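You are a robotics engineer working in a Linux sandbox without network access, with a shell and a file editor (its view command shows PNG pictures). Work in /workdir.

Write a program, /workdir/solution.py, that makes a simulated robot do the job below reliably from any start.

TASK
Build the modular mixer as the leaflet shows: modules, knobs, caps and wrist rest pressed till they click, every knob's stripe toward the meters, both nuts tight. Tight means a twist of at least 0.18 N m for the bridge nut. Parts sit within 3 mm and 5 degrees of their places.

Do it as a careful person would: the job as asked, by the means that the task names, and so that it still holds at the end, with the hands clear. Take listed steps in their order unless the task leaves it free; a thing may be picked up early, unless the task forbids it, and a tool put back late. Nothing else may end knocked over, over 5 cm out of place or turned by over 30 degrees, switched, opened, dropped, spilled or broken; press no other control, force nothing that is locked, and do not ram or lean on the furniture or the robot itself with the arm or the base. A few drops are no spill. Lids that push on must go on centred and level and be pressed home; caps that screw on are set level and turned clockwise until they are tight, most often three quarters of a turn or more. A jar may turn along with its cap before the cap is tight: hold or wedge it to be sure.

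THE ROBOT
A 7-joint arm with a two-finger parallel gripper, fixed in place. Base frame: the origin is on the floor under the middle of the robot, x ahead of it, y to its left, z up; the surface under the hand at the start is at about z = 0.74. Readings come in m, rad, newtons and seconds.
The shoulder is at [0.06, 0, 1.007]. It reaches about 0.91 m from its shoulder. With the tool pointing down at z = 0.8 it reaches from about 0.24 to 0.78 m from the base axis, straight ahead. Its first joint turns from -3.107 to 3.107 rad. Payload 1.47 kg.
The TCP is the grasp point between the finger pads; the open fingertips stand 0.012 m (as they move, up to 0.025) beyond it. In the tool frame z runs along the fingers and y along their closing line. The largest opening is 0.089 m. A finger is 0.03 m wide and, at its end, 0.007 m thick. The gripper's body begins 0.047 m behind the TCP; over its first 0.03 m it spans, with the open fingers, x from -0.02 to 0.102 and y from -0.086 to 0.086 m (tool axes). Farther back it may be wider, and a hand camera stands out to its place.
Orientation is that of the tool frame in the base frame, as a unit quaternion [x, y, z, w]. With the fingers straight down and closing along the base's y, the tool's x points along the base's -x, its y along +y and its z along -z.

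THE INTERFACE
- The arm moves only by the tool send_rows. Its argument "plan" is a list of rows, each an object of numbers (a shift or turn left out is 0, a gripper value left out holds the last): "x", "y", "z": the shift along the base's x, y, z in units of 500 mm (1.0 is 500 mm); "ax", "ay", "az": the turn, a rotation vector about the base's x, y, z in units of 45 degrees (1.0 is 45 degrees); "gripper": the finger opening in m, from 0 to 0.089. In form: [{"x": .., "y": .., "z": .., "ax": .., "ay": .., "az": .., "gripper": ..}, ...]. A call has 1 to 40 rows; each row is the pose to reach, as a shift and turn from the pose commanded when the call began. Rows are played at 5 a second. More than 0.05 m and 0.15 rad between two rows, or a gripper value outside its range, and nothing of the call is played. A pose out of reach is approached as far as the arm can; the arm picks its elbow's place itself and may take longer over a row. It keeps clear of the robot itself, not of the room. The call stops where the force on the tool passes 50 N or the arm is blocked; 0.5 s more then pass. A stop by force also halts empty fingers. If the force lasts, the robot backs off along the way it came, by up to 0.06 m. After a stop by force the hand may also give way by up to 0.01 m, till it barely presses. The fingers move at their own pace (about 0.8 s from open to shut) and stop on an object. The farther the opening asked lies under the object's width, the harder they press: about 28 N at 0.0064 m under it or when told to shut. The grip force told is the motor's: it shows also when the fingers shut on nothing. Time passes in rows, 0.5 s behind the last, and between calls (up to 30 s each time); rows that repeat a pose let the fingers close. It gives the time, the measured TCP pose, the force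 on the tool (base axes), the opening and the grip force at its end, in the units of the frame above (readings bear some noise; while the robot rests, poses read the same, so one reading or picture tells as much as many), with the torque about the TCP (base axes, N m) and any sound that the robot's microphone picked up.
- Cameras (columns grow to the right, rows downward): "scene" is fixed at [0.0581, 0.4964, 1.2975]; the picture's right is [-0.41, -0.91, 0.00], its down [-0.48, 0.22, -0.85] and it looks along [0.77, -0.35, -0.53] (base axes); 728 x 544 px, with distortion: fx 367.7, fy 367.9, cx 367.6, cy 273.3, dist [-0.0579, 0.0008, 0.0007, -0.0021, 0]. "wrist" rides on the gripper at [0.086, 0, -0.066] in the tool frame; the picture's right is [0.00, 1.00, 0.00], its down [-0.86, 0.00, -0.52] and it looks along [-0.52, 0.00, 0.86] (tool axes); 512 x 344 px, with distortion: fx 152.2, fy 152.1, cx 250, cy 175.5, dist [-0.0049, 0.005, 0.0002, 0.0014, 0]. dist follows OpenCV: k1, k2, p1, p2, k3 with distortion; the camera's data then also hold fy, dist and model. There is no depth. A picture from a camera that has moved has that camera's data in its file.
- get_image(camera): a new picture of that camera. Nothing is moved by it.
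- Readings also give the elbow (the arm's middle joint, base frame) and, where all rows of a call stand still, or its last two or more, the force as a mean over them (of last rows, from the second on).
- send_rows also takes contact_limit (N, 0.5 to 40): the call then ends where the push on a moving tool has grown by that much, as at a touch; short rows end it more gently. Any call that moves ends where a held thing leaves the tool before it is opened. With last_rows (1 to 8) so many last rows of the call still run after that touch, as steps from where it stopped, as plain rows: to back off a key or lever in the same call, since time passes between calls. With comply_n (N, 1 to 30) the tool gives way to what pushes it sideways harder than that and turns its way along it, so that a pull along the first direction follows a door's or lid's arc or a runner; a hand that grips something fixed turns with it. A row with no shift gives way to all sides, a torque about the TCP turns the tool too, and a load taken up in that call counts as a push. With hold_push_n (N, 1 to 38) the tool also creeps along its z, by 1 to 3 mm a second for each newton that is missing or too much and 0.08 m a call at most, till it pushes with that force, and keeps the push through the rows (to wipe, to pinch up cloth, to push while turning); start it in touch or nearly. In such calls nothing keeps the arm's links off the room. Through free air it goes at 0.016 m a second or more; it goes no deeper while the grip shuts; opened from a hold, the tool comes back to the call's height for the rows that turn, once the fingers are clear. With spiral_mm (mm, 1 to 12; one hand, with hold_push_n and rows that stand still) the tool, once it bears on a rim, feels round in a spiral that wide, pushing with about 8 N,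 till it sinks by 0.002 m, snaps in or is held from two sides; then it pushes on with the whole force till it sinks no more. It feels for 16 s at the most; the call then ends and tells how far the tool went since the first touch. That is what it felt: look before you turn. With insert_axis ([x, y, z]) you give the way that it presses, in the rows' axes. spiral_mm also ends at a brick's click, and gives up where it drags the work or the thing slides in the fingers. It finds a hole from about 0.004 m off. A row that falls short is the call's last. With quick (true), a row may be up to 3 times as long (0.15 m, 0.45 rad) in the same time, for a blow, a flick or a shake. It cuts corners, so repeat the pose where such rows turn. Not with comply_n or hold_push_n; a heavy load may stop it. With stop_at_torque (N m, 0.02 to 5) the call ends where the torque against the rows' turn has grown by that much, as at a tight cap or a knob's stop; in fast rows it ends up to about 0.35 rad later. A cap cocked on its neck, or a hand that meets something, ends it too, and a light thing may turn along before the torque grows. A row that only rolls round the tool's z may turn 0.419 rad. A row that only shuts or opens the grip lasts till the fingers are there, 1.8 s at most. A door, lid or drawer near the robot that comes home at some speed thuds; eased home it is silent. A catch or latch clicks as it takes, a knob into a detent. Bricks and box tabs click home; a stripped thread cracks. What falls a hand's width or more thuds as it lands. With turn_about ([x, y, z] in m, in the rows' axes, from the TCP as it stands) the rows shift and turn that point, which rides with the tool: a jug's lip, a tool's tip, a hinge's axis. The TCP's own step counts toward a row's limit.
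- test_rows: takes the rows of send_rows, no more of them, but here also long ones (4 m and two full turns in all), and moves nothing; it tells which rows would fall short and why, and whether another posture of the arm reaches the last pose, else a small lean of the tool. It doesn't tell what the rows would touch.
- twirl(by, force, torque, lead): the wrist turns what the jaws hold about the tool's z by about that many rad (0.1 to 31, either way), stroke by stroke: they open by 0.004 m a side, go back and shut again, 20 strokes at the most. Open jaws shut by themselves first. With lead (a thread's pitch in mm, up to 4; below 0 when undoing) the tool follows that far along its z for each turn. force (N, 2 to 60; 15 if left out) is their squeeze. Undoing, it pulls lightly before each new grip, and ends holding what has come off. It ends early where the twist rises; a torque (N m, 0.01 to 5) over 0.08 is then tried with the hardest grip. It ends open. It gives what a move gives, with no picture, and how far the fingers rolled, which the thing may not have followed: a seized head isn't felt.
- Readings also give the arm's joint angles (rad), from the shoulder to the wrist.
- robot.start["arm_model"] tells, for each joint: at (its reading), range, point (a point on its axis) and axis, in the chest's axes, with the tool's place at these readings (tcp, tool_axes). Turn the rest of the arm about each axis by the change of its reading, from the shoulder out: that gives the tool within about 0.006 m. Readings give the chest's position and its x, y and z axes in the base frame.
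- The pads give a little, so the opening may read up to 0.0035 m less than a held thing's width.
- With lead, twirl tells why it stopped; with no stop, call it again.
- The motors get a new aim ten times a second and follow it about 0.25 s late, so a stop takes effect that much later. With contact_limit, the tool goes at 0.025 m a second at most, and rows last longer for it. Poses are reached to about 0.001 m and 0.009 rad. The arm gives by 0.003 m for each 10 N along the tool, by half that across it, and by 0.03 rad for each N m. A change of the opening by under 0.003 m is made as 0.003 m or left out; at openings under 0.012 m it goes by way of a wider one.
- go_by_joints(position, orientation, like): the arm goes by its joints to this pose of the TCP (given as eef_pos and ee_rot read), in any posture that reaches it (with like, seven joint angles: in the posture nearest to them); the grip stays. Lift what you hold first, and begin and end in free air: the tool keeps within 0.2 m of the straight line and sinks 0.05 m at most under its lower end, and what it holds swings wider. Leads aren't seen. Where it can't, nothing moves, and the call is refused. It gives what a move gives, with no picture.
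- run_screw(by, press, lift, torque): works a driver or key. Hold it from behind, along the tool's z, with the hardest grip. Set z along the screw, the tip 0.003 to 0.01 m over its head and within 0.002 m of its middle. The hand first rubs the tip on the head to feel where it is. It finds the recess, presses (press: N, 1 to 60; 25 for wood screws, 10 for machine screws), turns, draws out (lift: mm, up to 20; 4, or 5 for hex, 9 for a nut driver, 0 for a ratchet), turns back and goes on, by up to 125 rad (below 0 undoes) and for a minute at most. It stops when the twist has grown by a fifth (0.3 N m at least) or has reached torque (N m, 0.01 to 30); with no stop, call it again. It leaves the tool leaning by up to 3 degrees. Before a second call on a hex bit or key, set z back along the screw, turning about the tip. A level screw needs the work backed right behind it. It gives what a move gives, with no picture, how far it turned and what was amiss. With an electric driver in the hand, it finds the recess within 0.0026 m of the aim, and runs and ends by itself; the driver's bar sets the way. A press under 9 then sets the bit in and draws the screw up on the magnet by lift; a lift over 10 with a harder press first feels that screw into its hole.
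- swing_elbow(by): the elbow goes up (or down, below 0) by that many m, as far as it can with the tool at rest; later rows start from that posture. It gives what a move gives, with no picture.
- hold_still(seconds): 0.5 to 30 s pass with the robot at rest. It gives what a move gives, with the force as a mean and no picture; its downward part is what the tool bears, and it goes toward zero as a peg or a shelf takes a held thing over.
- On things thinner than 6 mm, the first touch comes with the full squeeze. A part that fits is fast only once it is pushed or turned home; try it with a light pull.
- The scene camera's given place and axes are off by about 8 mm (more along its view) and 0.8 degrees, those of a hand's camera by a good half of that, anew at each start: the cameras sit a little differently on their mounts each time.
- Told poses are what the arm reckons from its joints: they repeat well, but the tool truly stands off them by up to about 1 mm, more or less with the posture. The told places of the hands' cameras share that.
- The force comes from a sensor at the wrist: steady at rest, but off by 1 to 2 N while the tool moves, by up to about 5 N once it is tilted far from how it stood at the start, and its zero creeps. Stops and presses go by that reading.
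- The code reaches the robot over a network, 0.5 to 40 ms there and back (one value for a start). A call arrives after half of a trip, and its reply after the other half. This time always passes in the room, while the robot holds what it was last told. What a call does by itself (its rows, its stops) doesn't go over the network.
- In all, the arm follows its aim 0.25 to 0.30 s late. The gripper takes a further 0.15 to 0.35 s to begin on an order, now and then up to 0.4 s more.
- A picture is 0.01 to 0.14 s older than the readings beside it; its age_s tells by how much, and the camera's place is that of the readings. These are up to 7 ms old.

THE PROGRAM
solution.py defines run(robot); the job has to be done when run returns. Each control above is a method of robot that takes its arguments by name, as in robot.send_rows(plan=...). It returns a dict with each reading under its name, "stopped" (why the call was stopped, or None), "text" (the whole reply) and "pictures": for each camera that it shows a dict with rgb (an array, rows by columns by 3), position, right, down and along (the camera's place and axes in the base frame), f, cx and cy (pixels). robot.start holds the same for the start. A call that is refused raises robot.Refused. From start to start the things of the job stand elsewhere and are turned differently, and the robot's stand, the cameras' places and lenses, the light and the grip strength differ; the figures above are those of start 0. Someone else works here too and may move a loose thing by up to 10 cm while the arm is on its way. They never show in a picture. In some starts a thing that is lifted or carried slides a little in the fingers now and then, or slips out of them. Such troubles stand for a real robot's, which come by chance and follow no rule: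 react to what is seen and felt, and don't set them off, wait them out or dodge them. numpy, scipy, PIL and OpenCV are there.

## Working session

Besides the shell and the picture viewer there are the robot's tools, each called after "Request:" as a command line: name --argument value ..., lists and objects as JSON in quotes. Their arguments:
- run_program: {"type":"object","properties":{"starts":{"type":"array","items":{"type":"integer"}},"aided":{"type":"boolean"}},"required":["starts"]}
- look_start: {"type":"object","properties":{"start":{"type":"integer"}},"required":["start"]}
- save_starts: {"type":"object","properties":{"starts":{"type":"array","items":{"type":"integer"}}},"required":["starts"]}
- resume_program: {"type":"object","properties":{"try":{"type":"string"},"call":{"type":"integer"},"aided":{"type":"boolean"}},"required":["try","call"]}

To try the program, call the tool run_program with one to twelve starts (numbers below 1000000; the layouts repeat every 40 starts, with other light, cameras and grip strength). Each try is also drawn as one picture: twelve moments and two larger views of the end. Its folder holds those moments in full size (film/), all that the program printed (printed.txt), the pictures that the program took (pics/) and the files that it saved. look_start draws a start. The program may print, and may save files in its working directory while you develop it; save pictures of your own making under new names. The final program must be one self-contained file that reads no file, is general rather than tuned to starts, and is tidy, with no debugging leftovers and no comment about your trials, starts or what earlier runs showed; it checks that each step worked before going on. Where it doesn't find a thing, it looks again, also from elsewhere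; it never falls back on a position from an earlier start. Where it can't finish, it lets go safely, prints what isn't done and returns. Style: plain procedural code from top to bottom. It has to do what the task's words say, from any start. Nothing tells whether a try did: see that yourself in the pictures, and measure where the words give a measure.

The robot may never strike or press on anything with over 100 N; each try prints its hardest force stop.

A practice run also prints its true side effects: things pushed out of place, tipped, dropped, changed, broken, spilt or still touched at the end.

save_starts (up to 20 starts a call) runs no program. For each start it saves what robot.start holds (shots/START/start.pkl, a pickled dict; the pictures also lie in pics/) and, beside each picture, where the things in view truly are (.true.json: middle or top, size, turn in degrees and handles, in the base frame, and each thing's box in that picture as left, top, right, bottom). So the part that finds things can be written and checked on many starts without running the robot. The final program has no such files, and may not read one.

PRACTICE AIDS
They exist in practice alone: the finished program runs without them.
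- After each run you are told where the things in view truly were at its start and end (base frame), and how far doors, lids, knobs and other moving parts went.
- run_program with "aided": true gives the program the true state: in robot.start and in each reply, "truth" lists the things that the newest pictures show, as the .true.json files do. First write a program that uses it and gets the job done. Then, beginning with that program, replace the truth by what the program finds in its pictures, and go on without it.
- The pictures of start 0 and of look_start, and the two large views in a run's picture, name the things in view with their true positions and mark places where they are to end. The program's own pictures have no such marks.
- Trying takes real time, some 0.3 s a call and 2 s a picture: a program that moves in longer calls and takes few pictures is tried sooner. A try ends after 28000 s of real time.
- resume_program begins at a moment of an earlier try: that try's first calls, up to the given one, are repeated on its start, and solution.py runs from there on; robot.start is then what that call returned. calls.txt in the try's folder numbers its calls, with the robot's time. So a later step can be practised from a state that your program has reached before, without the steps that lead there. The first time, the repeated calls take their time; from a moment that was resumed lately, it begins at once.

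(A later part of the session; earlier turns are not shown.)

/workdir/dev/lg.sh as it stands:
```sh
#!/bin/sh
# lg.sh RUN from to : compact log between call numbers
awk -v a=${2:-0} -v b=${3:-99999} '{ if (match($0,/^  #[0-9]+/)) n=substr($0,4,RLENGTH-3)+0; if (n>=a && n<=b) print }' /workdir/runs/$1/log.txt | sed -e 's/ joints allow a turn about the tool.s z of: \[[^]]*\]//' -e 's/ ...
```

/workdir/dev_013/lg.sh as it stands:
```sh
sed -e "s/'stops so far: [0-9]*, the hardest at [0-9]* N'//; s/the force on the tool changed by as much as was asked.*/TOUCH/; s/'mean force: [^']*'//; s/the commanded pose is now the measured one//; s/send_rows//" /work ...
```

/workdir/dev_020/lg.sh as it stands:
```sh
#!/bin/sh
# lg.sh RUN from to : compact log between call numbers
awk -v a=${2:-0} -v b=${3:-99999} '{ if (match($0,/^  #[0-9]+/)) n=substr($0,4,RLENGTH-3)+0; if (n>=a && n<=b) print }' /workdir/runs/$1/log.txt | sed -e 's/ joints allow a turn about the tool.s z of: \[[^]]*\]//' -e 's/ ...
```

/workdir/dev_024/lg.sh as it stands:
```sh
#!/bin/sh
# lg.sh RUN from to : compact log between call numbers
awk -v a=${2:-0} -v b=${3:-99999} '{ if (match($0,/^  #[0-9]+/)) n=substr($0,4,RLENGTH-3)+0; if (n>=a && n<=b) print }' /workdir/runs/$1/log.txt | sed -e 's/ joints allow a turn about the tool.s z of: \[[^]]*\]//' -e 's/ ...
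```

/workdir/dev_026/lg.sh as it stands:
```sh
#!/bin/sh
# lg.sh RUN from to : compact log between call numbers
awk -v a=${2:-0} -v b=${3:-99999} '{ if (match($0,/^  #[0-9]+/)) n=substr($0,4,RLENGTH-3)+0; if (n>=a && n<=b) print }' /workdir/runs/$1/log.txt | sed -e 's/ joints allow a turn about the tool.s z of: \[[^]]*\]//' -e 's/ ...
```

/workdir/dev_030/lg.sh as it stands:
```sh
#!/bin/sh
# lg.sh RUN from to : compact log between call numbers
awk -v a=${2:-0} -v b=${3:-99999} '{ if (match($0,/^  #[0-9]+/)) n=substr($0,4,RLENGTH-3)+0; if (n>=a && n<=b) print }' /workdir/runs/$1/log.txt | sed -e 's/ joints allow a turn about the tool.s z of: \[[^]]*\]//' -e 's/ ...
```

Request:
run_program --starts '[271,272,273,274,275,276,277,278,279,280,281,282]' --aided false

```text
start 271: the program ran to its end; ended at 1536 s after 605 calls; force stops 0; side effects: none; picture: runs/034_start271/film.png
truly, at the start (base frame, m): mixer frame middle [0.578, 0.05, 0.783], turned -90.0 degrees; meter bridge middle [0.664, -0.257, 0.755], turned -94.0 degrees; microphone module middle [0.653, 0.545, 0.761], turned -117.0 degrees; guitar module middle [0.514, 0.241, 0.761], turned -90.0 degrees; line module middle [0.621, 0.421, 0.761], turned 84.0 degrees; master module middle [0.597, 0.337, 0.768], turned -89.0 degrees; push-on knob middle [0.543, -0.297, 0.749], turned 86.0 degrees; push-on knob middle [0.421, -0.071, 0.749], turned 125.0 degrees; push-on knob middle [0.571, -0.166, 0.749], turned 12.0 degrees; push-on knob middle [0.73, -0.225, 0.749], turned 33.0 degrees; push-on knob middle [0.437, -0.21, 0.749], turned -26.0 degrees; push-on knob middle [0.719, -0.135, 0.749], turned -32.0 degrees; push-on knob middle [0.588, -0.373, 0.749], turned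 18.0 degrees; push-on knob middle [0.494, -0.43, 0.749], turned -21.0 degrees; fader cap middle [0.475, -0.298, 0.748], turned 159.0 degrees; fader cap middle [0.404, -0.003, 0.748], turned 35.0 degrees
truly, at the end (base frame, m): mixer frame middle [0.578, 0.05, 0.783], turned -90.0 degrees; meter bridge middle [0.681, 0.051, 0.8], turned -90.0 degrees; microphone module middle [0.575, 0.116, 0.776], turned -90.0 degrees; guitar module middle [0.575, 0.072, 0.776], turned -90.0 degrees; line module middle [0.575, 0.028, 0.776], turned -90.0 degrees; master module middle [0.575, -0.016, 0.776], turned -90.0 degrees; push-on knob middle [0.637, 0.115, 0.795], turned -91.0 degrees; push-on knob middle [0.637, -0.016, 0.795], turned -90.0 degrees; push-on knob middle [0.637, 0.028, 0.795], turned -90.0 degrees; push-on knob middle [0.637, 0.072, 0.795], turned -90.0 degrees; push-on knob middle [0.603, -0.016, 0.795], turned -90.0 degrees; push-on knob middle [0.603, 0.116, 0.795], turned -89.0 degrees; push-on knob middle [0.603, 0.028, 0.795], turned -91.0 degrees; push-on knob middle [0.603, 0.072, 0.795], turned -90.0 degrees; fader cap middle [0.517, 0.072, 0.793], turned -90.0 degrees; fader cap middle [0.517, 0.116, 0.793], turned 90.0 degrees
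Stopped: a nut can't be found or mounted
Not in place: gold nut
calls 605 lost nut504 nut550 miss

start 272: the program ran to its end; ended at 1507 s after 552 calls; force stops 0; side effects: none; picture: runs/034_start272/film.png
truly, at the start (base frame, m): mixer frame middle [0.428, 0.05, 0.783], turned -90.0 degrees; meter bridge middle [0.545, -0.189, 0.755], turned -91.0 degrees; microphone module middle [0.471, 0.379, 0.768], turned -87.0 degrees; guitar module middle [0.468, 0.226, 0.761], turned 101.0 degrees; line module middle [0.553, 0.532, 0.761], turned 39.0 degrees; master module middle [0.482, 0.312, 0.768], turned -92.0 degrees; push-on knob middle [0.375, -0.208, 0.749], turned -17.0 degrees; push-on knob middle [0.328, -0.183, 0.749], turned 113.0 degrees; push-on knob middle [0.274, 0.129, 0.749], turned -135.0 degrees; push-on knob middle [0.338, -0.104, 0.749], turned 114.0 degrees; push-on knob middle [0.443, -0.2, 0.749], turned 140.0 degrees; push-on knob middle [0.485, -0.103, 0.749], turned -171.0 degrees; push-on knob middle [0.466, -0.294, 0.749], turned -122.0 degrees; push-on knob middle [0.312, -0.381, 0.749], turned 132.0 degrees; fader cap middle [0.238, -0.22, 0.748], turned 19.0 degrees; fader cap middle [0.247, 0.037, 0.748], turned 130.0 degrees
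truly, at the end (base frame, m): mixer frame middle [0.428, 0.05, 0.783], turned -90.0 degrees; meter bridge middle [0.531, 0.05, 0.8], turned -90.0 degrees; microphone module middle [0.425, 0.116, 0.776], turned -90.0 degrees; guitar module middle [0.425, 0.072, 0.776], turned -90.0 degrees; line module middle [0.425, 0.028, 0.776], turned -90.0 degrees; master module middle [0.425, -0.016, 0.776], turned -90.0 degrees; push-on knob middle [0.487, -0.016, 0.795], turned -90.0 degrees; push-on knob middle [0.487, 0.028, 0.795], turned -89.0 degrees; push-on knob middle [0.487, 0.116, 0.795], turned -92.0 degrees; push-on knob middle [0.487, 0.072, 0.795], turned -91.0 degrees; push-on knob middle [0.453, 0.072, 0.795], turned -90.0 degrees; push-on knob middle [0.453, 0.116, 0.795], turned -91.0 degrees; push-on knob middle [0.453, -0.016, 0.795], turned -90.0 degrees; push-on knob middle [0.453, 0.028, 0.795], turned -90.0 degrees; fader cap middle [0.367, 0.072, 0.793], turned 90.0 degrees; fader cap middle [0.367, -0.016, 0.793], turned 90.0 degrees
The mixer is built.
calls 552 lost mod54 mod96 miss

start 273: the program ran to its end; ended at 1344 s after 470 calls; force stops 0; side effects: none; picture: runs/034_start273/film.png
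truly, at the start (base frame, m): mixer frame middle [0.571, 0.12, 0.783], turned 1.0 degrees; meter bridge middle [0.611, -0.161, 0.755], turned -95.0 degrees; microphone module middle [0.521, 0.497, 0.761], turned 89.0 degrees; guitar module middle [0.55, 0.343, 0.768], turned -92.0 degrees; line module middle [0.583, 0.629, 0.761], turned -57.0 degrees; master module middle [0.555, 0.41, 0.768], turned -90.0 degrees; push-on knob middle [0.356, -0.17, 0.749], turned -155.0 degrees; push-on knob middle [0.675, -0.208, 0.749], turned 169.0 degrees; push-on knob middle [0.358, 0.127, 0.749], turned -150.0 degrees; push-on knob middle [0.365, -0.046, 0.749], turned -119.0 degrees; push-on knob middle [0.472, -0.196, 0.749], turned -57.0 degrees; push-on knob middle [0.377, -0.103, 0.749], turned -51.0 degrees; push-on knob middle [0.666, -0.098, 0.749], turned -160.0 degrees; push-on knob middle [0.365, -0.213, 0.749], turned -98.0 degrees; fader cap middle [0.535, -0.148, 0.748], turned -143.0 degrees; fader cap middle [0.478, -0.109, 0.748], turned 131.0 degrees
truly, at the end (base frame, m): mixer frame middle [0.571, 0.12, 0.783], turned 1.0 degrees; meter bridge middle [0.57, 0.223, 0.8], turned 2.0 degrees; microphone module middle [0.505, 0.116, 0.776], turned 1.0 degrees; guitar module middle [0.549, 0.117, 0.776], turned 1.0 degrees; line module middle [0.593, 0.118, 0.776], turned 1.0 degrees; master module middle [0.637, 0.119, 0.776], turned 1.0 degrees; push-on knob middle [0.636, 0.181, 0.796], turned 0.0 degrees; push-on knob middle [0.592, 0.18, 0.795], turned 0.0 degrees; push-on knob middle [0.504, 0.178, 0.795], turned 2.0 degrees; push-on knob middle [0.548, 0.179, 0.795], turned 0.0 degrees; push-on knob middle [0.593, 0.146, 0.795], turned 2.0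 degrees; push-on knob middle [0.549, 0.145, 0.795], turned 1.0 degrees; push-on knob middle [0.505, 0.144, 0.795], turned 1.0 degrees; push-on knob middle [0.637, 0.147, 0.796], turned 1.0 degrees; fader cap middle [0.639, 0.061, 0.793], turned -179.0 degrees; fader cap middle [0.55, 0.059, 0.793], turned -179.0 degrees
The mixer is built.
calls 470 lost miss

start 274: the program ran to its end; ended at 1104 s after 463 calls; force stops 0; side effects: none; picture: runs/034_start274/film.png
truly, at the start (base frame, m): mixer frame middle [0.586, -0.007, 0.783], turned -87.0 degrees; meter bridge middle [0.713, -0.377, 0.755], turned 97.0 degrees; microphone module middle [0.585, 0.338, 0.761], turned 92.0 degrees; guitar module middle [0.626, 0.175, 0.761], turned -100.0 degrees; line module middle [0.623, 0.484, 0.761], turned -93.0 degrees; master module middle [0.633, 0.263, 0.768], turned -91.0 degrees; push-on knob middle [0.451, -0.287, 0.749], turned 10.0 degrees; push-on knob middle [0.545, -0.35, 0.749], turned 68.0 degrees; push-on knob middle [0.427, -0.201, 0.749], turned 56.0 degrees; push-on knob middle [0.545, -0.211, 0.749], turned -161.0 degrees; push-on knob middle [0.411, 0.102, 0.749], turned -17.0 degrees; push-on knob middle [0.715, -0.156, 0.749], turned 1.0 degrees; push-on knob middle [0.406, 0.047, 0.749], turned -116.0 degrees; push-on knob middle [0.549, -0.496, 0.749], turned 112.0 degrees; fader cap middle [0.622, -0.299, 0.748], turned 57.0 degrees; fader cap middle [0.705, -0.214, 0.748], turned -169.0 degrees
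truly, at the end (base frame, m): mixer frame middle [0.586, -0.007, 0.783], turned -87.0 degrees; meter bridge middle [0.713, -0.377, 0.755], turned 97.0 degrees; microphone module middle [0.58, 0.059, 0.776], turned -87.0 degrees; guitar module middle [0.582, 0.015, 0.776], turned -88.0 degrees; line module middle [0.585, -0.029, 0.776], turned -87.0 degrees; master module middle [0.587, -0.073, 0.776], turned -87.0 degrees; push-on knob middle [0.646, -0.026, 0.795], turned -88.0 degrees; push-on knob middle [0.644, 0.018, 0.795], turned -87.0 degrees; push-on knob middle [0.649, -0.069, 0.795], turned -87.0 degrees; push-on knob middle [0.642, 0.062, 0.795], turned -87.0 degrees; push-on knob middle [0.612, -0.027, 0.795], turned -87.0 degrees; push-on knob middle [0.615, -0.071, 0.795], turned -87.0 degrees; push-on knob middle [0.608, 0.061, 0.795], turned -86.0 degrees; push-on knob middle [0.61, 0.016, 0.795], turned -87.0 degrees; fader cap middle [0.524, 0.013, 0.793], turned 93.0 degrees; fader cap middle [0.522, 0.056, 0.793], turned -88.0 degrees
Stopped: a bridge can't be found or mounted
Not in place: bridge, rest, gold nut, gold nut
calls 463 lost mod92 miss

start 275: the program ran to its end; ended at 1430 s after 544 calls; force stops 0; side effects: none; picture: runs/034_start275/film.png
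truly, at the start (base frame, m): mixer frame middle [0.372, 0.446, 0.783], turned -45.0 degrees; meter bridge middle [0.634, 0.324, 0.755], turned -49.0 degrees; microphone module middle [0.12, 0.665, 0.768], turned -45.0 degrees; guitar module middle [0.218, 0.563, 0.768], turned -43.0 degrees; line module middle [0.035, 0.793, 0.761], turned -82.0 degrees; master module middle [0.162, 0.61, 0.768], turned -44.0 degrees; push-on knob middle [0.437, 0.176, 0.749], turned -174.0 degrees; push-on knob middle [0.607, 0.055, 0.749], turned -129.0 degrees; push-on knob middle [0.678, 0.147, 0.749], turned -74.0 degrees; push-on knob middle [0.556, 0.289, 0.749], turned -177.0 degrees; push-on knob middle [0.462, 0.127, 0.749], turned 14.0 degrees; push-on knob middle [0.465, 0.276, 0.749], turned -80.0 degrees; push-on knob middle [0.518, 0.032, 0.749], turned -53.0 degrees; push-on knob middle [0.434, 0.238, 0.749], turned 136.0 degrees; fader cap middle [0.465, 0.042, 0.748], turned -63.0 degrees; fader cap middle [0.76, 0.246, 0.748], turned 180.0 degrees
truly, at the end (base frame, m): mixer frame middle [0.372, 0.447, 0.783], turned -45.0 degrees; meter bridge middle [0.443, 0.52, 0.8], turned -45.0 degrees; microphone module middle [0.323, 0.491, 0.776], turned -44.0 degrees; guitar module middle [0.354, 0.46, 0.776], turned -45.0 degrees; line module middle [0.386, 0.429, 0.776], turned -44.0 degrees; master module middle [0.417, 0.398, 0.776], turned -45.0 degrees; push-on knob middle [0.398, 0.504, 0.795], turned -44.0 degrees; push-on knob middle [0.429, 0.474, 0.795], turned -46.0 degrees; push-on knob middle [0.46, 0.443, 0.795], turned -45.0 degrees; push-on knob middle [0.366, 0.536, 0.795], turned -44.0 degrees; push-on knob middle [0.436, 0.418, 0.795],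 turned -45.0 degrees; push-on knob middle [0.343, 0.511, 0.795], turned -43.0 degrees; push-on knob middle [0.405, 0.449, 0.795], turned -44.0 degrees; push-on knob middle [0.374, 0.48, 0.795], turned -44.0 degrees; fader cap middle [0.314, 0.419, 0.793], turned -44.0 degrees; fader cap middle [0.282, 0.45, 0.793], turned 136.0 degrees
The mixer is built.
calls 544 lost miss

start 276: the program ran to its end; ended at 1392 s after 528 calls; force stops 0; side effects: none; picture: runs/034_start276/film.png
truly, at the start (base frame, m): mixer frame middle [0.607, 0.009, 0.783], turned -93.0 degrees; meter bridge middle [0.663, -0.285, 0.755], turned -87.0 degrees; microphone module middle [0.661, 0.435, 0.761], turned 5.0 degrees; guitar module middle [0.58, 0.184, 0.768], turned -88.0 degrees; line module middle [0.482, 0.413, 0.761], turned 83.0 degrees; master module middle [0.605, 0.26, 0.768], turned -90.0 degrees; push-on knob middle [0.553, -0.2, 0.749], turned 70.0 degrees; push-on knob middle [0.516, -0.337, 0.749], turned -76.0 degrees; push-on knob middle [0.424, -0.173, 0.749], turned 164.0 degrees; push-on knob middle [0.731, -0.164, 0.749], turned -125.0 degrees; push-on knob middle [0.419, -0.212, 0.749], turned -17.0 degrees; push-on knob middle [0.498, -0.463, 0.749], turned 140.0 degrees; push-on knob middle [0.465, -0.237, 0.749], turned -21.0 degrees; push-on knob middle [0.473, -0.405, 0.749], turned -60.0 degrees; fader cap middle [0.569, -0.314, 0.748], turned 127.0 degrees; fader cap middle [0.553, -0.453, 0.748], turned -106.0 degrees
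truly, at the end (base frame, m): mixer frame middle [0.607, 0.009, 0.783], turned -93.0 degrees; meter bridge middle [0.71, 0.004, 0.8], turned -93.0 degrees; microphone module middle [0.608, 0.075, 0.776], turned -93.0 degrees; guitar module middle [0.606, 0.032, 0.776], turned -94.0 degrees; line module middle [0.603, -0.012, 0.776], turned -93.0 degrees; master module middle [0.601, -0.056, 0.776], turned -93.0 degrees; push-on knob middle [0.67, 0.072, 0.795], turned -94.0 degrees; push-on knob middle [0.663, -0.06, 0.795], turned -93.0 degrees; push-on knob middle [0.668, 0.028, 0.795], turned -94.0 degrees; push-on knob middle [0.665, -0.016, 0.795], turned -93.0 degrees; push-on knob middle [0.631, -0.014, 0.795], turned -94.0 degrees; push-on knob middle [0.636, 0.074, 0.795], turned -94.0 degrees; push-on knob middle [0.629, -0.058, 0.795], turned -93.0 degrees; push-on knob middle [0.634, 0.03, 0.795], turned -93.0 degrees; fader cap middle [0.543, -0.053, 0.793], turned 87.0 degrees; fader cap middle [0.548, 0.035, 0.793], turned -92.0 degrees
The mixer is built.
calls 528 lost miss

start 277: the program ran to its end; ended at 1372 s after 502 calls; force stops 0; side effects: none; picture: runs/034_start277/film.png
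truly, at the start (base frame, m): mixer frame middle [0.511, 0.087, 0.783], turned -174.0 degrees; meter bridge middle [0.681, -0.133, 0.755], turned 93.0 degrees; microphone module middle [0.636, 0.432, 0.768], turned -91.0 degrees; guitar module middle [0.587, 0.269, 0.768], turned -87.0 degrees; line module middle [0.662, 0.542, 0.761], turned -102.0 degrees; master module middle [0.586, 0.355, 0.768], turned -89.0 degrees; push-on knob middle [0.378, -0.082, 0.749], turned 116.0 degrees; push-on knob middle [0.525, -0.422, 0.749], turned -158.0 degrees; push-on knob middle [0.454, -0.237, 0.749], turned 180.0 degrees; push-on knob middle [0.47, -0.182, 0.749], turned -29.0 degrees; push-on knob middle [0.72, 0.011, 0.749], turned 92.0 degrees; push-on knob middle [0.682, 0.085, 0.749], turned 116.0 degrees; push-on knob middle [0.553, -0.214, 0.749], turned -160.0 degrees; push-on knob middle [0.399, -0.137, 0.749], turned -165.0 degrees; fader cap middle [0.615, -0.103, 0.748], turned -142.0 degrees; fader cap middle [0.654, -0.351, 0.748], turned -70.0 degrees
truly, at the end (base frame, m): mixer frame middle [0.511, 0.087, 0.783], turned -174.0 degrees; meter bridge middle [0.523, -0.015, 0.8], turned -174.0 degrees; microphone module middle [0.577, 0.097, 0.776], turned -174.0 degrees; guitar module middle [0.533, 0.092, 0.776], turned -174.0 degrees; line module middle [0.489, 0.088, 0.776], turned -174.0 degrees; master module middle [0.445, 0.083, 0.776], turned -174.0 degrees; push-on knob middle [0.451, 0.021, 0.795], turned -174.0 degrees; push-on knob middle [0.583, 0.035, 0.796], turned -174.0 degrees; push-on knob middle [0.539, 0.031, 0.795], turned -174.0 degrees; push-on knob middle [0.496, 0.026, 0.795], turned -173.0 degrees; push-on knob middle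 [0.536, 0.064, 0.795], turned -175.0 degrees; push-on knob middle [0.579, 0.069, 0.796], turned -174.0 degrees; push-on knob middle [0.448, 0.055, 0.795], turned -174.0 degrees; push-on knob middle [0.492, 0.06, 0.795], turned -174.0 degrees; fader cap middle [0.571, 0.154, 0.793], turned -175.0 degrees; fader cap middle [0.483, 0.145, 0.793], turned 5.0 degrees
The mixer is built.
calls 502 lost mod50 miss

start 278: the program ran to its end; ended at 1429 s after 535 calls; force stops 0; side effects: none; picture: runs/034_start278/film.png
truly, at the start (base frame, m): mixer frame middle [0.582, -0.047, 0.783], turned -89.0 degrees; meter bridge middle [0.65, -0.342, 0.755], turned 69.0 degrees; microphone module middle [0.592, 0.318, 0.768], turned -77.0 degrees; guitar module middle [0.62, 0.128, 0.768], turned -94.0 degrees; line module middle [0.497, 0.47, 0.761], turned 120.0 degrees; master module middle [0.598, 0.216, 0.768], turned -93.0 degrees; push-on knob middle [0.461, -0.214, 0.749], turned -78.0 degrees; push-on knob middle [0.552, -0.272, 0.749], turned 79.0 degrees; push-on knob middle [0.426, -0.121, 0.749], turned -122.0 degrees; push-on knob middle [0.408, -0.019, 0.749], turned -166.0 degrees; push-on knob middle [0.527, -0.411, 0.749], turned 170.0 degrees; push-on knob middle [0.675, -0.519, 0.749], turned -138.0 degrees; push-on knob middle [0.615, -0.579, 0.749], turned 75.0 degrees; push-on knob middle [0.501, -0.537, 0.749], turned -134.0 degrees; fader cap middle [0.493, -0.283, 0.748], turned -146.0 degrees; fader cap middle [0.472, -0.423, 0.748], turned 143.0 degrees
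truly, at the end (base frame, m): mixer frame middle [0.582, -0.047, 0.783], turned -89.0 degrees; meter bridge middle [0.685, -0.046, 0.8], turned -89.0 degrees; microphone module middle [0.579, 0.019, 0.776], turned -90.0 degrees; guitar module middle [0.579, -0.025, 0.776], turned -90.0 degrees; line module middle [0.58, -0.069, 0.776], turned -90.0 degrees; master module middle [0.58, -0.113, 0.776], turned -89.0 degrees; push-on knob middle [0.642, -0.112, 0.795], turned -89.0 degrees; push-on knob middle [0.642, -0.069, 0.795], turned -90.0 degrees; push-on knob middle [0.641, 0.02, 0.795], turned -90.0 degrees; push-on knob middle [0.641, -0.024, 0.795], turned -90.0 degrees; push-on knob middle [0.607, 0.019, 0.795], turned -89.0 degrees; push-on knob middle [0.607, -0.025, 0.795], turned -90.0 degrees; push-on knob middle [0.608, -0.113, 0.795], turned -90.0 degrees; push-on knob middle [0.608, -0.069, 0.795], turned -90.0 degrees; fader cap middle [0.521, 0.019, 0.793], turned -90.0 degrees; fader cap middle [0.521, -0.025, 0.793], turned -90.0 degrees
The mixer is built.
calls 535 lost kno185 nut496 miss

start 279: the program ran to its end; ended at 1375 s after 513 calls; force stops 0; side effects: none; picture: runs/034_start279/film.png
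truly, at the start (base frame, m): mixer frame middle [0.592, 0.067, 0.783], turned -91.0 degrees; meter bridge middle [0.655, -0.294, 0.755], turned -88.0 degrees; microphone module middle [0.64, 0.3, 0.761], turned -88.0 degrees; guitar module middle [0.605, 0.235, 0.768], turned -90.0 degrees; line module middle [0.562, 0.41, 0.761], turned 112.0 degrees; master module middle [0.531, 0.593, 0.761], turned -103.0 degrees; push-on knob middle [0.47, -0.255, 0.749], turned -14.0 degrees; push-on knob middle [0.802, -0.27, 0.749], turned 52.0 degrees; push-on knob middle [0.434, -0.179, 0.749], turned 169.0 degrees; push-on knob middle [0.652, -0.101, 0.749], turned -82.0 degrees; push-on knob middle [0.598, -0.089, 0.749], turned 92.0 degrees; push-on knob middle [0.435, -0.319, 0.749], turned -27.0 degrees; push-on knob middle [0.518, -0.227, 0.749], turned 98.0 degrees; push-on knob middle [0.607, -0.149, 0.749], turned 166.0 degrees; fader cap middle [0.426, -0.095, 0.748], turned 82.0 degrees; fader cap middle [0.479, -0.353, 0.748], turned 137.0 degrees
truly, at the end (base frame, m): mixer frame middle [0.592, 0.067, 0.783], turned -91.0 degrees; meter bridge middle [0.695, 0.064, 0.8], turned -92.0 degrees; microphone module middle [0.591, 0.133, 0.776], turned -91.0 degrees; guitar module middle [0.59, 0.089, 0.776], turned -92.0 degrees; line module middle [0.589, 0.045, 0.776], turned -91.0 degrees; master module middle [0.588, 0.001, 0.776], turned -92.0 degrees; push-on knob middle [0.651, 0.043, 0.795], turned -91.0 degrees; push-on knob middle [0.652, 0.087, 0.795], turned -91.0 degrees; push-on knob middle [0.653, 0.131, 0.795], turned -92.0 degrees; push-on knob middle [0.65, -0.001, 0.795], turned -91.0 degrees; push-on knob middle [0.619, 0.132, 0.795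], turned -92.0 degrees; push-on knob middle [0.616, 0.0, 0.795], turned -91.0 degrees; push-on knob middle [0.617, 0.044, 0.795], turned -91.0 degrees; push-on knob middle [0.618, 0.088, 0.795], turned -91.0 degrees; fader cap middle [0.531, 0.046, 0.793], turned 90.0 degrees; fader cap middle [0.533, 0.134, 0.793], turned -91.0 degrees
The mixer is built.
calls 513 lost miss

start 280: the program ran to its end; ended at 1398 s after 528 calls; force stops 0; side effects: none; picture: runs/034_start280/film.png
truly, at the start (base frame, m): mixer frame middle [0.57, 0.153, 0.783], turned -174.0 degrees; meter bridge middle [0.852, -0.179, 0.755], turned -172.0 degrees; microphone module middle [0.657, 0.48, 0.768], turned -85.0 degrees; guitar module middle [0.663, 0.341, 0.768], turned -96.0 degrees; line module middle [0.6, 0.579, 0.768], turned -95.0 degrees; master module middle [0.655, 0.41, 0.768], turned -90.0 degrees; push-on knob middle [0.816, -0.068, 0.749], turned -1.0 degrees; push-on knob middle [0.596, -0.329, 0.749], turned -43.0 degrees; push-on knob middle [0.754, -0.103, 0.749], turned -80.0 degrees; push-on knob middle [0.608, -0.171, 0.749], turned 56.0 degrees; push-on knob middle [0.651, -0.146, 0.749], turned -114.0 degrees; push-on knob middle [0.539, -0.266, 0.749], turned 93.0 degrees; push-on knob middle [0.626, -0.033, 0.749], turned 113.0 degrees; push-on knob middle [0.541, -0.045, 0.749], turned -104.0 degrees; fader cap middle [0.511, -0.091, 0.748], turned 123.0 degrees; fader cap middle [0.561, -0.22, 0.748], turned -50.0 degrees
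truly, at the end (base frame, m): mixer frame middle [0.57, 0.153, 0.783], turned -174.0 degrees; meter bridge middle [0.581, 0.051, 0.8], turned -174.0 degrees; microphone module middle [0.635, 0.162, 0.776], turned -175.0 degrees; guitar module middle [0.591, 0.158, 0.776], turned -175.0 degrees; line module middle [0.548, 0.154, 0.776], turned -175.0 degrees; master module middle [0.504, 0.149, 0.776], turned -175.0 degrees; push-on knob middle [0.51, 0.087, 0.795], turned -175.0 degrees; push-on knob middle [0.553, 0.092, 0.795], turned -174.0 degrees; push-on knob middle [0.641, 0.101, 0.795], turned -174.0 degrees; push-on knob middle [0.597, 0.096, 0.795], turned -175.0 degrees; push-on knob middle [0.594, 0.13, 0.795], turned -175.0 degrees; push-on knob middle [0.55, 0.126, 0.795], turned -175.0 degrees; push-on knob middle [0.506, 0.121, 0.795], turned -175.0 degrees; push-on knob middle [0.638, 0.134, 0.795], turned -174.0 degrees; fader cap middle [0.498, 0.207, 0.793], turned -175.0 degrees; fader cap middle [0.542, 0.211, 0.793], turned 6.0 degrees
The mixer is built.
calls 528 lost kno152 miss

start 281: the program ran to its end; ended at 1337 s after 507 calls; force stops 0; side effects: none; picture: runs/034_start281/film.png
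truly, at the start (base frame, m): mixer frame middle [0.478, 0.05, 0.783], turned -90.0 degrees; meter bridge middle [0.569, -0.239, 0.755], turned -86.0 degrees; microphone module middle [0.505, 0.385, 0.768], turned -90.0 degrees; guitar module middle [0.531, 0.211, 0.768], turned -91.0 degrees; line module middle [0.593, 0.485, 0.761], turned -103.0 degrees; master module middle [0.493, 0.308, 0.768], turned -91.0 degrees; push-on knob middle [0.645, 0.132, 0.749], turned 177.0 degrees; push-on knob middle [0.395, -0.142, 0.749], turned -131.0 degrees; push-on knob middle [0.49, -0.408, 0.749], turned 140.0 degrees; push-on knob middle [0.64, 0.044, 0.749], turned -86.0 degrees; push-on knob middle [0.514, -0.333, 0.749], turned -78.0 degrees; push-on knob middle [0.322, -0.359, 0.749], turned 86.0 degrees; push-on knob middle [0.463, -0.115, 0.749], turned -146.0 degrees; push-on knob middle [0.314, 0.065, 0.749], turned -176.0 degrees; fader cap middle [0.402, -0.255, 0.748], turned 166.0 degrees; fader cap middle [0.309, -0.259, 0.748], turned 143.0 degrees
truly, at the end (base frame, m): mixer frame middle [0.478, 0.05, 0.783], turned -90.0 degrees; meter bridge middle [0.581, 0.049, 0.8], turned -90.0 degrees; microphone module middle [0.475, 0.116, 0.776], turned -90.0 degrees; guitar module middle [0.475, 0.072, 0.776], turned -90.0 degrees; line module middle [0.475, 0.028, 0.776], turned -90.0 degrees; master module middle [0.475, -0.016, 0.776], turned -90.0 degrees; push-on knob middle [0.537, -0.016, 0.795], turned -90.0 degrees; push-on knob middle [0.537, 0.072, 0.795], turned -90.0 degrees; push-on knob middle [0.537, 0.028, 0.795], turned -89.0 degrees; push-on knob middle [0.537, 0.115, 0.795], turned -90.0 degrees; push-on knob middle [0.503, -0.016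, 0.795], turned -90.0 degrees; push-on knob middle [0.503, 0.028, 0.795], turned -90.0 degrees; push-on knob middle [0.503, 0.072, 0.795], turned -91.0 degrees; push-on knob middle [0.503, 0.116, 0.795], turned -91.0 degrees; fader cap middle [0.417, 0.028, 0.793], turned -90.0 degrees; fader cap middle [0.417, 0.072, 0.793], turned -90.0 degrees
The mixer is built.
calls 507 lost kno205 miss

start 282: the program ran to its end; ended at 1357 s after 495 calls; force stops 0; side effects: none; picture: runs/034_start282/film.png
truly, at the start (base frame, m): mixer frame middle [0.633, 0.045, 0.783], turned -84.0 degrees; meter bridge middle [0.618, -0.423, 0.755], turned 177.0 degrees; microphone module middle [0.622, 0.37, 0.768], turned -89.0 degrees; guitar module middle [0.753, 0.23, 0.768], turned -99.0 degrees; line module middle [0.677, 0.515, 0.761], turned -54.0 degrees; master module middle [0.655, 0.31, 0.768], turned -90.0 degrees; push-on knob middle [0.565, -0.162, 0.749], turned 3.0 degrees; push-on knob middle [0.65, -0.16, 0.749], turned 154.0 degrees; push-on knob middle [0.431, 0.011, 0.749], turned -54.0 degrees; push-on knob middle [0.456, -0.373, 0.749], turned 52.0 degrees; push-on knob middle [0.705, -0.329, 0.749], turned 55.0 degrees; push-on knob middle [0.542, -0.245, 0.749], turned 142.0 degrees; push-on knob middle [0.604, -0.204, 0.749], turned 84.0 degrees; push-on knob middle [0.703, -0.141, 0.749], turned 29.0 degrees; fader cap middle [0.642, -0.282, 0.748], turned 49.0 degrees; fader cap middle [0.445, -0.284, 0.748], turned 7.0 degrees
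truly, at the end (base frame, m): mixer frame middle [0.633, 0.045, 0.783], turned -84.0 degrees; meter bridge middle [0.736, 0.055, 0.8], turned -85.0 degrees; microphone module middle [0.625, 0.111, 0.776], turned -84.0 degrees; guitar module middle [0.629, 0.067, 0.776], turned -85.0 degrees; line module middle [0.633, 0.023, 0.776], turned -84.0 degrees; master module middle [0.637, -0.021, 0.776], turned -85.0 degrees; push-on knob middle [0.691, 0.072, 0.795], turned -84.0 degrees; push-on knob middle [0.686, 0.117, 0.795], turned -84.0 degrees; push-on knob middle [0.699, -0.015, 0.795], turned -85.0 degrees; push-on knob middle [0.695, 0.029, 0.795], turned -84.0 degrees; push-on knob middle [0.665, -0.018, 0.795], turned -84.0 degrees; push-on knob middle [0.661, 0.026, 0.795], turned -84.0 degrees; push-on knob middle [0.657, 0.069, 0.795], turned -84.0 degrees; push-on knob middle [0.652, 0.113, 0.795], turned -84.0 degrees; fader cap middle [0.571, 0.061, 0.793], turned 95.0 degrees; fader cap middle [0.575, 0.017, 0.793], turned 95.0 degrees
The mixer is built.
calls 495 lost miss
```

```bash
cd /workdir; dev/lg.sh 034_start274 415 470 170 | grep -v '^#\|^above\|^lined\|^FEED\|^PRESS\|^frame\|^grip' | head -30; echo ======; dev/lg.sh 034_start271 490 610 170 | grep -v '^above\|^lined\|^FEED\|^PRESS' | grep -v '^#.* [0-9]* t[0-9]* p.*w88.8' | cut -c1-170 | head -90
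```

```text
confirm @416 bridge17.None True 0.94 (713.3 -377.0 740.0|96.9 0.0 -0.0) moved 0.0 
inspect bridge17.None (713.3 -377.0 740.0|96.9 0.0 -0.0) 
PLAN bridge17.None cost 0.11 w36 tilt 24 spin -1.1 land (496.0 -352.0 740.0|116.9 0.0 -0.0) side [ 0.  0. -1.] 0.8s
ADVANCE bridge17.None tries 3 call 418
confirm @420 bridge17.None True 0.93 (713.1 -377.1 740.0|97.0 0.0 -0.0) moved 0.0 
inspect bridge17.None (713.1 -377.1 740.0|97.0 0.0 -0.0) 
PLAN bridge17.None cost 0.11 w36 tilt 24 spin -1.1 land (496.0 -352.0 740.0|117.0 -0.0 0.0) side [ 0.  0. -1.] 0.8s
ADVANCE bridge17.None tries 4 call 422
confirm @424 bridge17.None True 0.92 (713.1 -376.9 740.0|97.0 0.0 -0.0) moved 0.0 
inspect bridge17.None (713.1 -376.9 740.0|97.0 0.0 -0.0) 
PLAN bridge17.None cost 0.11 w36 tilt 24 spin -1.1 land (496.0 -352.0 740.0|117.0 0.0 -0.0) side [ 0.  0. -1.] 0.8s
ADVANCE bridge17.None tries 5 call 426
confirm @428 bridge17.None True 0.95 (713.2 -377.0 740.0|97.0 0.0 -0.0) moved 0.0 
inspect bridge17.None (713.2 -377.0 740.0|97.0 0.0 -0.0) 
PLAN bridge17.None cost 0.11 w36 tilt 24 spin -1.1 land (496.0 -352.0 740.0|117.0 -0.0 0.0) side [ 0.  0. -1.] 0.8s
ADVANCE bridge17.None tries 6 call 430
confirm @432 bridge17.None True 0.94 (713.4 -377.2 740.0|97.0 0.0 -0.0) moved 0.0 
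inspect bridge17.None (713.4 -377.2 740.0|97.0 0.0 -0.0) 
PLAN bridge17.None cost 0.11 w36 tilt 24 spin -1.1 land (496.0 -352.0 740.0|117.0 0.0 -0.0) side [ 0.  0. -1.] 0.8s
ADVANCE bridge17.None tries 7 call 434
confirm @436 bridge17.None True 0.94 (713.4 -376.8 740.0|97.0 0.0 -0.0) moved 0.1 
inspect bridge17.None (713.4 -376.8 740.0|97.0 0.0 -0.0) 
PLAN bridge17.None cost 0.11 w36 tilt 24 spin -1.1 land (496.0 -352.0 740.0|117.0 0.0 -0.0) side [ 0.  0. -1.] 0.8s
ADVANCE bridge17.None tries 8 call 438
confirm @440 bridge17.None True 0.94 (713.3 -376.9 740.0|97.0 0.0 -0.0) moved 0.0 
inspect bridge17.None (713.3 -376.9 740.0|97.0 0.0 -0.0) 
PLAN bridge17.None cost 0.11 w36 tilt 24 spin -1.1 land (496.0 -352.0 740.0|117.0 0.0 -0.0) side [ 0.  0. -1.] 0.8s
ADVANCE bridge17.None tries 9 call 442
confirm @444 bridge17.None True 0.91 (713.2 -377.0 740.0|97.0 0.0 -0.0) moved 0.0 
inspect bridge17.None (713.2 -377.0 740.0|97.0 0.0 -0.0) 
======
#490 3 t1032 p[697.7 -414.4 772.0] F[0.1 0.4 -0.3] Tz-0.04 w26.0 g28
#491 15 t1035 p[535.7 -299.6 789.7] F[0.2 0.2 -1.2] Tz-0.02 w26.0 g28
#492 12{cl3} t1038 p[535.7 -300.4 771.7] F[0.1 0.6 -0.3] Tz-0.05 w26.0 g28 stopped in row 12: TOUCH
#493 3 t1040 p[535.7 -300.4 771.7] F[0.0 0.6 -0.4] Tz-0.04 w34.8 g0
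#494 4 t1041 p[535.5 -299.8 811.0] F[-0.1 0.1 -0.2] Tz-0.02 w34.8 g0
ADVANCE nut19.gold tries 1 call 494
#495 9 t1045 p[502.2 -288.9 817.9] F[0.2 -0.1 -0.5] Tz-0.01 w88.9 g0
confirm @496 nut19.gold True 0.84 (543.7 -304.2 740.0|0.0 -0.0 0.0) moved 0.0 
inspect nut19.gold (543.7 -304.2 740.0|0.0 -0.0 0.0) 
PLAN nut19.gold cost 0.00 w26 tilt 0 spin 0.2 seat (87.5 106.5 75.0|120.0 0.0 0.0) 0.7s
#497 8 t1048 p[543.7 -303.3 805.7] F[0.0 0.1 -0.4] Tz0.00 w72.8 g0
confirm @498 nut19.gold True 0.82 (543.7 -304.1 740.0|0.0 -0.0 0.0) moved 0.1 
#499 2 t1050 p[543.7 -303.3 805.8] F[-0.1 0.4 -0.3] Tz-0.01 w38.1 g0
#500 3 t1051 p[544.1 -302.8 792.6] F[-0.2 0.3 0.0] Tz0.00 w38.1 g0
#501 6{cl6} t1053 p[544.2 -303.0 770.3] F[0.1 0.4 -0.2] Tz0.00 w38.1 g0
#502 3 t1054 p[544.2 -303.1 770.4] F[0.0 0.2 -0.2] Tz0.01 w26.0 g28
#503 20 t1058 p[668.8 -84.6 866.6] F[-0.4 0.3 -0.4] Tz-0.02 w0.0 g23 stopped in row 15: the held thing left the tool; 
#504 4 t1059 p[668.5 -84.2 917.0] F[0.0 0.2 -0.4] Tz-0.01 w0.0 g23
LOSE nut19.gold (668.2 -84.9 886.6|24.9 -0.2 -0.1) call 504 by ['advance', 'mount', 'line_up', 'still_held']
#505 3 t1061 p[668.5 -84.3 917.0] F[0.0 0.2 -0.5] Tz-0.01 w34.1 g0
#506 3 t1062 p[669.0 -84.9 966.8] F[-0.1 0.2 -0.2] Tz-0.03 w34.1 g0
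RECOVER ['nut19.gold'] call 506
#507 21 t1067 p[670.4 -89.0 900.8] F[-0.1 0.3 -0.2] Tz-0.01 w88.4 g0
#509 22 t1072 p[663.8 -83.5 900.4] F[0.2 0.3 -0.2] Tz0.00 w88.4 g0
#511 28 t1079 p[671.6 -79.9 900.5] F[-0.2 0.5 -0.3] Tz-0.02 w88.4 g0
FOUND 1s mount (-2.6 -2.4 -1.2|-0.1 -0.1 -0.4) missing []
frame0.None (576.8 48.9 740.0|-90.3 -0.0 0.0) 
nut19.gold (653.6 -125.4 740.0|-0.0 -0.0 -0.0) 
#513 10 t1083 p[660.0 -80.5 817.7] F[-0.2 0.7 -0.4] Tz-0.02 w88.4 g0
confirm @514 nut19.gold True 0.88 (653.8 -124.6 740.0|-0.0 -0.0 -0.0) moved 0.0 
inspect nut19.gold (653.8 -124.6 740.0|-0.0 -0.0 -0.0) 
ADVANCE nut19.gold tries 3 call 514
#515 6 t1086 p[660.3 -79.9 818.6] F[-0.3 0.4 0.0] Tz-0.01 w88.4 g0
confirm @516 nut19.gold True 0.91 (653.8 -124.9 740.0|-0.0 0.0 -0.0) moved 0.0 
inspect nut19.gold (653.8 -124.9 740.0|-0.0 0.0 -0.0) 
PLAN nut19.gold cost 0.01 w26 tilt 0 spin -0.6 seat (87.5 106.5 75.0|120.0 0.0 0.0) 0.6s
#517 13 t1090 p[654.6 -125.2 805.9] F[-0.3 0.3 -0.5] Tz0.00 w72.4 g0
confirm @518 nut19.gold True 0.83 (653.3 -125.1 740.0|-0.0 0.0 0.0) moved 0.6 
#519 2 t1092 p[654.6 -124.9 805.9] F[0.1 0.2 -0.3] Tz0.00 w37.6 g0
#520 3 t1093 p[654.0 -124.2 792.6] F[0.2 0.4 -0.2] Tz-0.01 w37.6 g0
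#521 6{cl6} t1095 p[653.9 -124.2 770.9] F[0.1 0.2 0.1] Tz-0.02 w37.6 g0
#522 3 t1096 p[654.0 -124.2 771.1] F[0.1 0.4 0.2] Tz-0.01 w25.3 g28
#523 18 t1101 p[683.3 -37.9 867.7] F[-0.3 0.2 -0.9] Tz-0.02 w25.3 g28
frame @524 0.70 (-0.4 0.2 0.0|-0.1 -0.0 -0.0) 
grip @524 nut19.gold 0.71 change (-0.3 0.0 -0.6|0.0 -0.1 0.2) 
#525 2 t1102 p[683.7 -38.0 859.9] F[-0.1 0.7 -1.1] Tz-0.01 w25.3 g28
#526 2 t1103 p[683.8 -36.9 859.8] F[-0.1 0.4 -0.7] Tz-0.01 w25.3 g28
#527 2 t1104 p[682.5 -37.9 859.6] F[0.0 -0.1 -1.0] Tz-0.01 w25.3 g28
#528 2 t1105 p[683.8 -38.1 859.4] F[-0.1 0.9 -0.9] Tz0.01 w25.3 g28
#529 10{cl3} t1106 p[683.8 -38.1 852.4] F[-0.2 0.5 0.1] Tz0.00 w25.3 g28 stopped in row 5: TOUCH
#530 6{hp8} t1108 p[683.8 -38.1 852.4] F[-4.3 1.1 7.6] Tz0.02 w25.3 g28
#531 6{hp4} t1110 p[683.8 -38.1 852.4] F[-1.8 0.8 3.3] Tz0.02 w25.3 g27
#532 twirl{'by': 20, 'force': 15, 'torque': 0.28, 'lead': 1.0} t1174 p[684.4 -38.1 849.8] F[-0.4 0.0 -0.5] Tz-0.01 w38.5 g0 fingers rolled: 18.675 strokes: 7
#533 twirl{'by': 20, 'force': 15, 'torque': 0.28, 'lead': 1.0} t1237 p[684.9 -38.1 847.1] F[-0.5 0.2 -0.6] Tz-0.02 w38.5 g0 fingers rolled: 15.533 strokes: 6
#534 twirl{'by': 20, 'force': 15, 'torque': 0.28, 'lead': 1.0} t1283 p[684.2 -38.3 846.8] F[-0.3 0.5 -0.1] Tz-0.01 w38.5 g0 fingers rolled: 4.643 strokes: 6 stopped: the 
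#535 2 t1284 p[684.4 -38.5 877.7] F[-0.6 0.0 -0.5] Tz-0.01 w38.5 g0
#536 2 t1285 p[684.3 -38.5 877.2] F[-0.4 0.4 -0.3] Tz-0.01 w38.5 g0
#537 2 t1287 p[683.3 -38.2 877.3] F[-0.3 0.1 0.2] Tz0.00 w0.0 g23
#538 7{cl3} t1289 p[682.9 -38.3 857.8] F[-0.6 0.4 0.4] Tz0.00 w0.0 g22 stopped in row 7: TOUCH
#539 6{hp4} t1291 p[683.0 -38.3 857.7] F[-2.4 0.5 3.5] Tz0.01 w0.0 g22
#540 2 t1292 p[683.4 -38.6 885.6] F[-0.4 0.4 -0.5] Tz0.00 w0.0 g22
tamp nut19.gold 1.7
ADVANCE nut20.gold tries 1 call 540
#541 23 t1298 p[726.1 -223.2 817.9] F[-0.4 0.7 -0.5] Tz-0.02 w88.9 g0
confirm @542 nut20.gold True 0.98 (815.5 -219.2 740.0|-0.0 -0.0 0.0) moved 0.0 
inspect nut20.gold (815.5 -219.2 740.0|-0.0 -0.0 0.0) 
PLAN nut20.gold cost 0.30 w26 tilt 24 spin 0.4 land (592.0 -184.0 740.0|-0.0 -0.0 0.0) side [ 0.  0. -1.] 1.4s
#543 32 t1308 p[806.6 -217.9 1024.6] F[-0.4 0.6 -0.5] Tz-0.04 w72.8 g0
confirm @544 nut20.gold True 1.01 (815.7 -218.8 740.0|0.0 0.0 0.0) moved 0.5 
#545 2 t1310 p[806.7 -217.1 1024.5] F[-0.1 0.6 -0.6] Tz-0.05 w38.1 g0
#546 25 t1315 p[807.0 -217.8 793.4] F[-0.3 0.3 -0.8] Tz-0.02 w38.1 g0
#547 6{cl6} t1317 p[807.1 -217.8 771.7] F[-0.4 0.7 -0.5] Tz-0.03 w38.1 g0
#548 3 t1319 p[807.0 -217.8 771.6] F[-0.6 0.8 -0.5] Tz-0.05 w25.5 g28
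#549 16 t1321 p[702.4 -203.0 783.2] F[-0.2 0.3 -0.5] Tz-0.01 w0.0 g22 stopped in row 8: the held thing left the tool; 
#550 4 t1322 p[702.3 -203.2 833.0] F[-0.5 0.6 -0.5] Tz-0.04 w0.0 g23
LOSE nut20.gold (711.0 -203.9 801.4|0.0 -0.0 -0.0) call 550 by ['build', 'advance', 'put_down', 'still_held']
#551 3 t1324 p[702.3 -203.2 833.0] F[-0.3 0.6 -0.4] Tz-0.05 w34.1 g0
#552 3 t1325 p[702.3 -203.3 883.4] F[-0.1 0.7 -0.8] Tz-0.04 w34.1 g0
RECOVER ['nut20.gold'] call 552
#553 32 t1333 p[712.6 -208.7 900.2] F[-0.6 0.2 -0.5] Tz0.01 w88.9 g0
#555 34 t1341 p[706.3 -202.3 899.9] F[-0.4 0.4 -0.4] Tz-0.01 w88.9 g0
#557 34 t1348 p[715.2 -200.0 899.8] F[-0.8 0.4 -0.6] Tz0.00 w88.9 g0
FOUND 1s mount (-2.6 -2.4 -1.2|-0.1 -0.1 -0.4) missing []
frame0.None (577.1 49.4 740.0|-90.3 -0.0 0.0) 
nut20.gold (777.3 -212.8 740.0|-0.0 0.0 0.0) 
#559 10 t1353 p[764.7 -209.2 817.4] F[-0.7 0.3 -0.6] Tz0.00 w88.9 g0
confirm @560 nut20.gold True 0.78 (778.1 -211.8 740.0|0.0 0.0 -0.0) moved 0.0 
inspect nut20.gold (778.1 -211.8 740.0|0.0 0.0 -0.0) 
ADVANCE nut20.gold tries 3 call 560
#561 6 t1355 p[764.7 -208.1 816.8] F[-0.5 0.2 -0.6] Tz0.00 w88.9 g0
```

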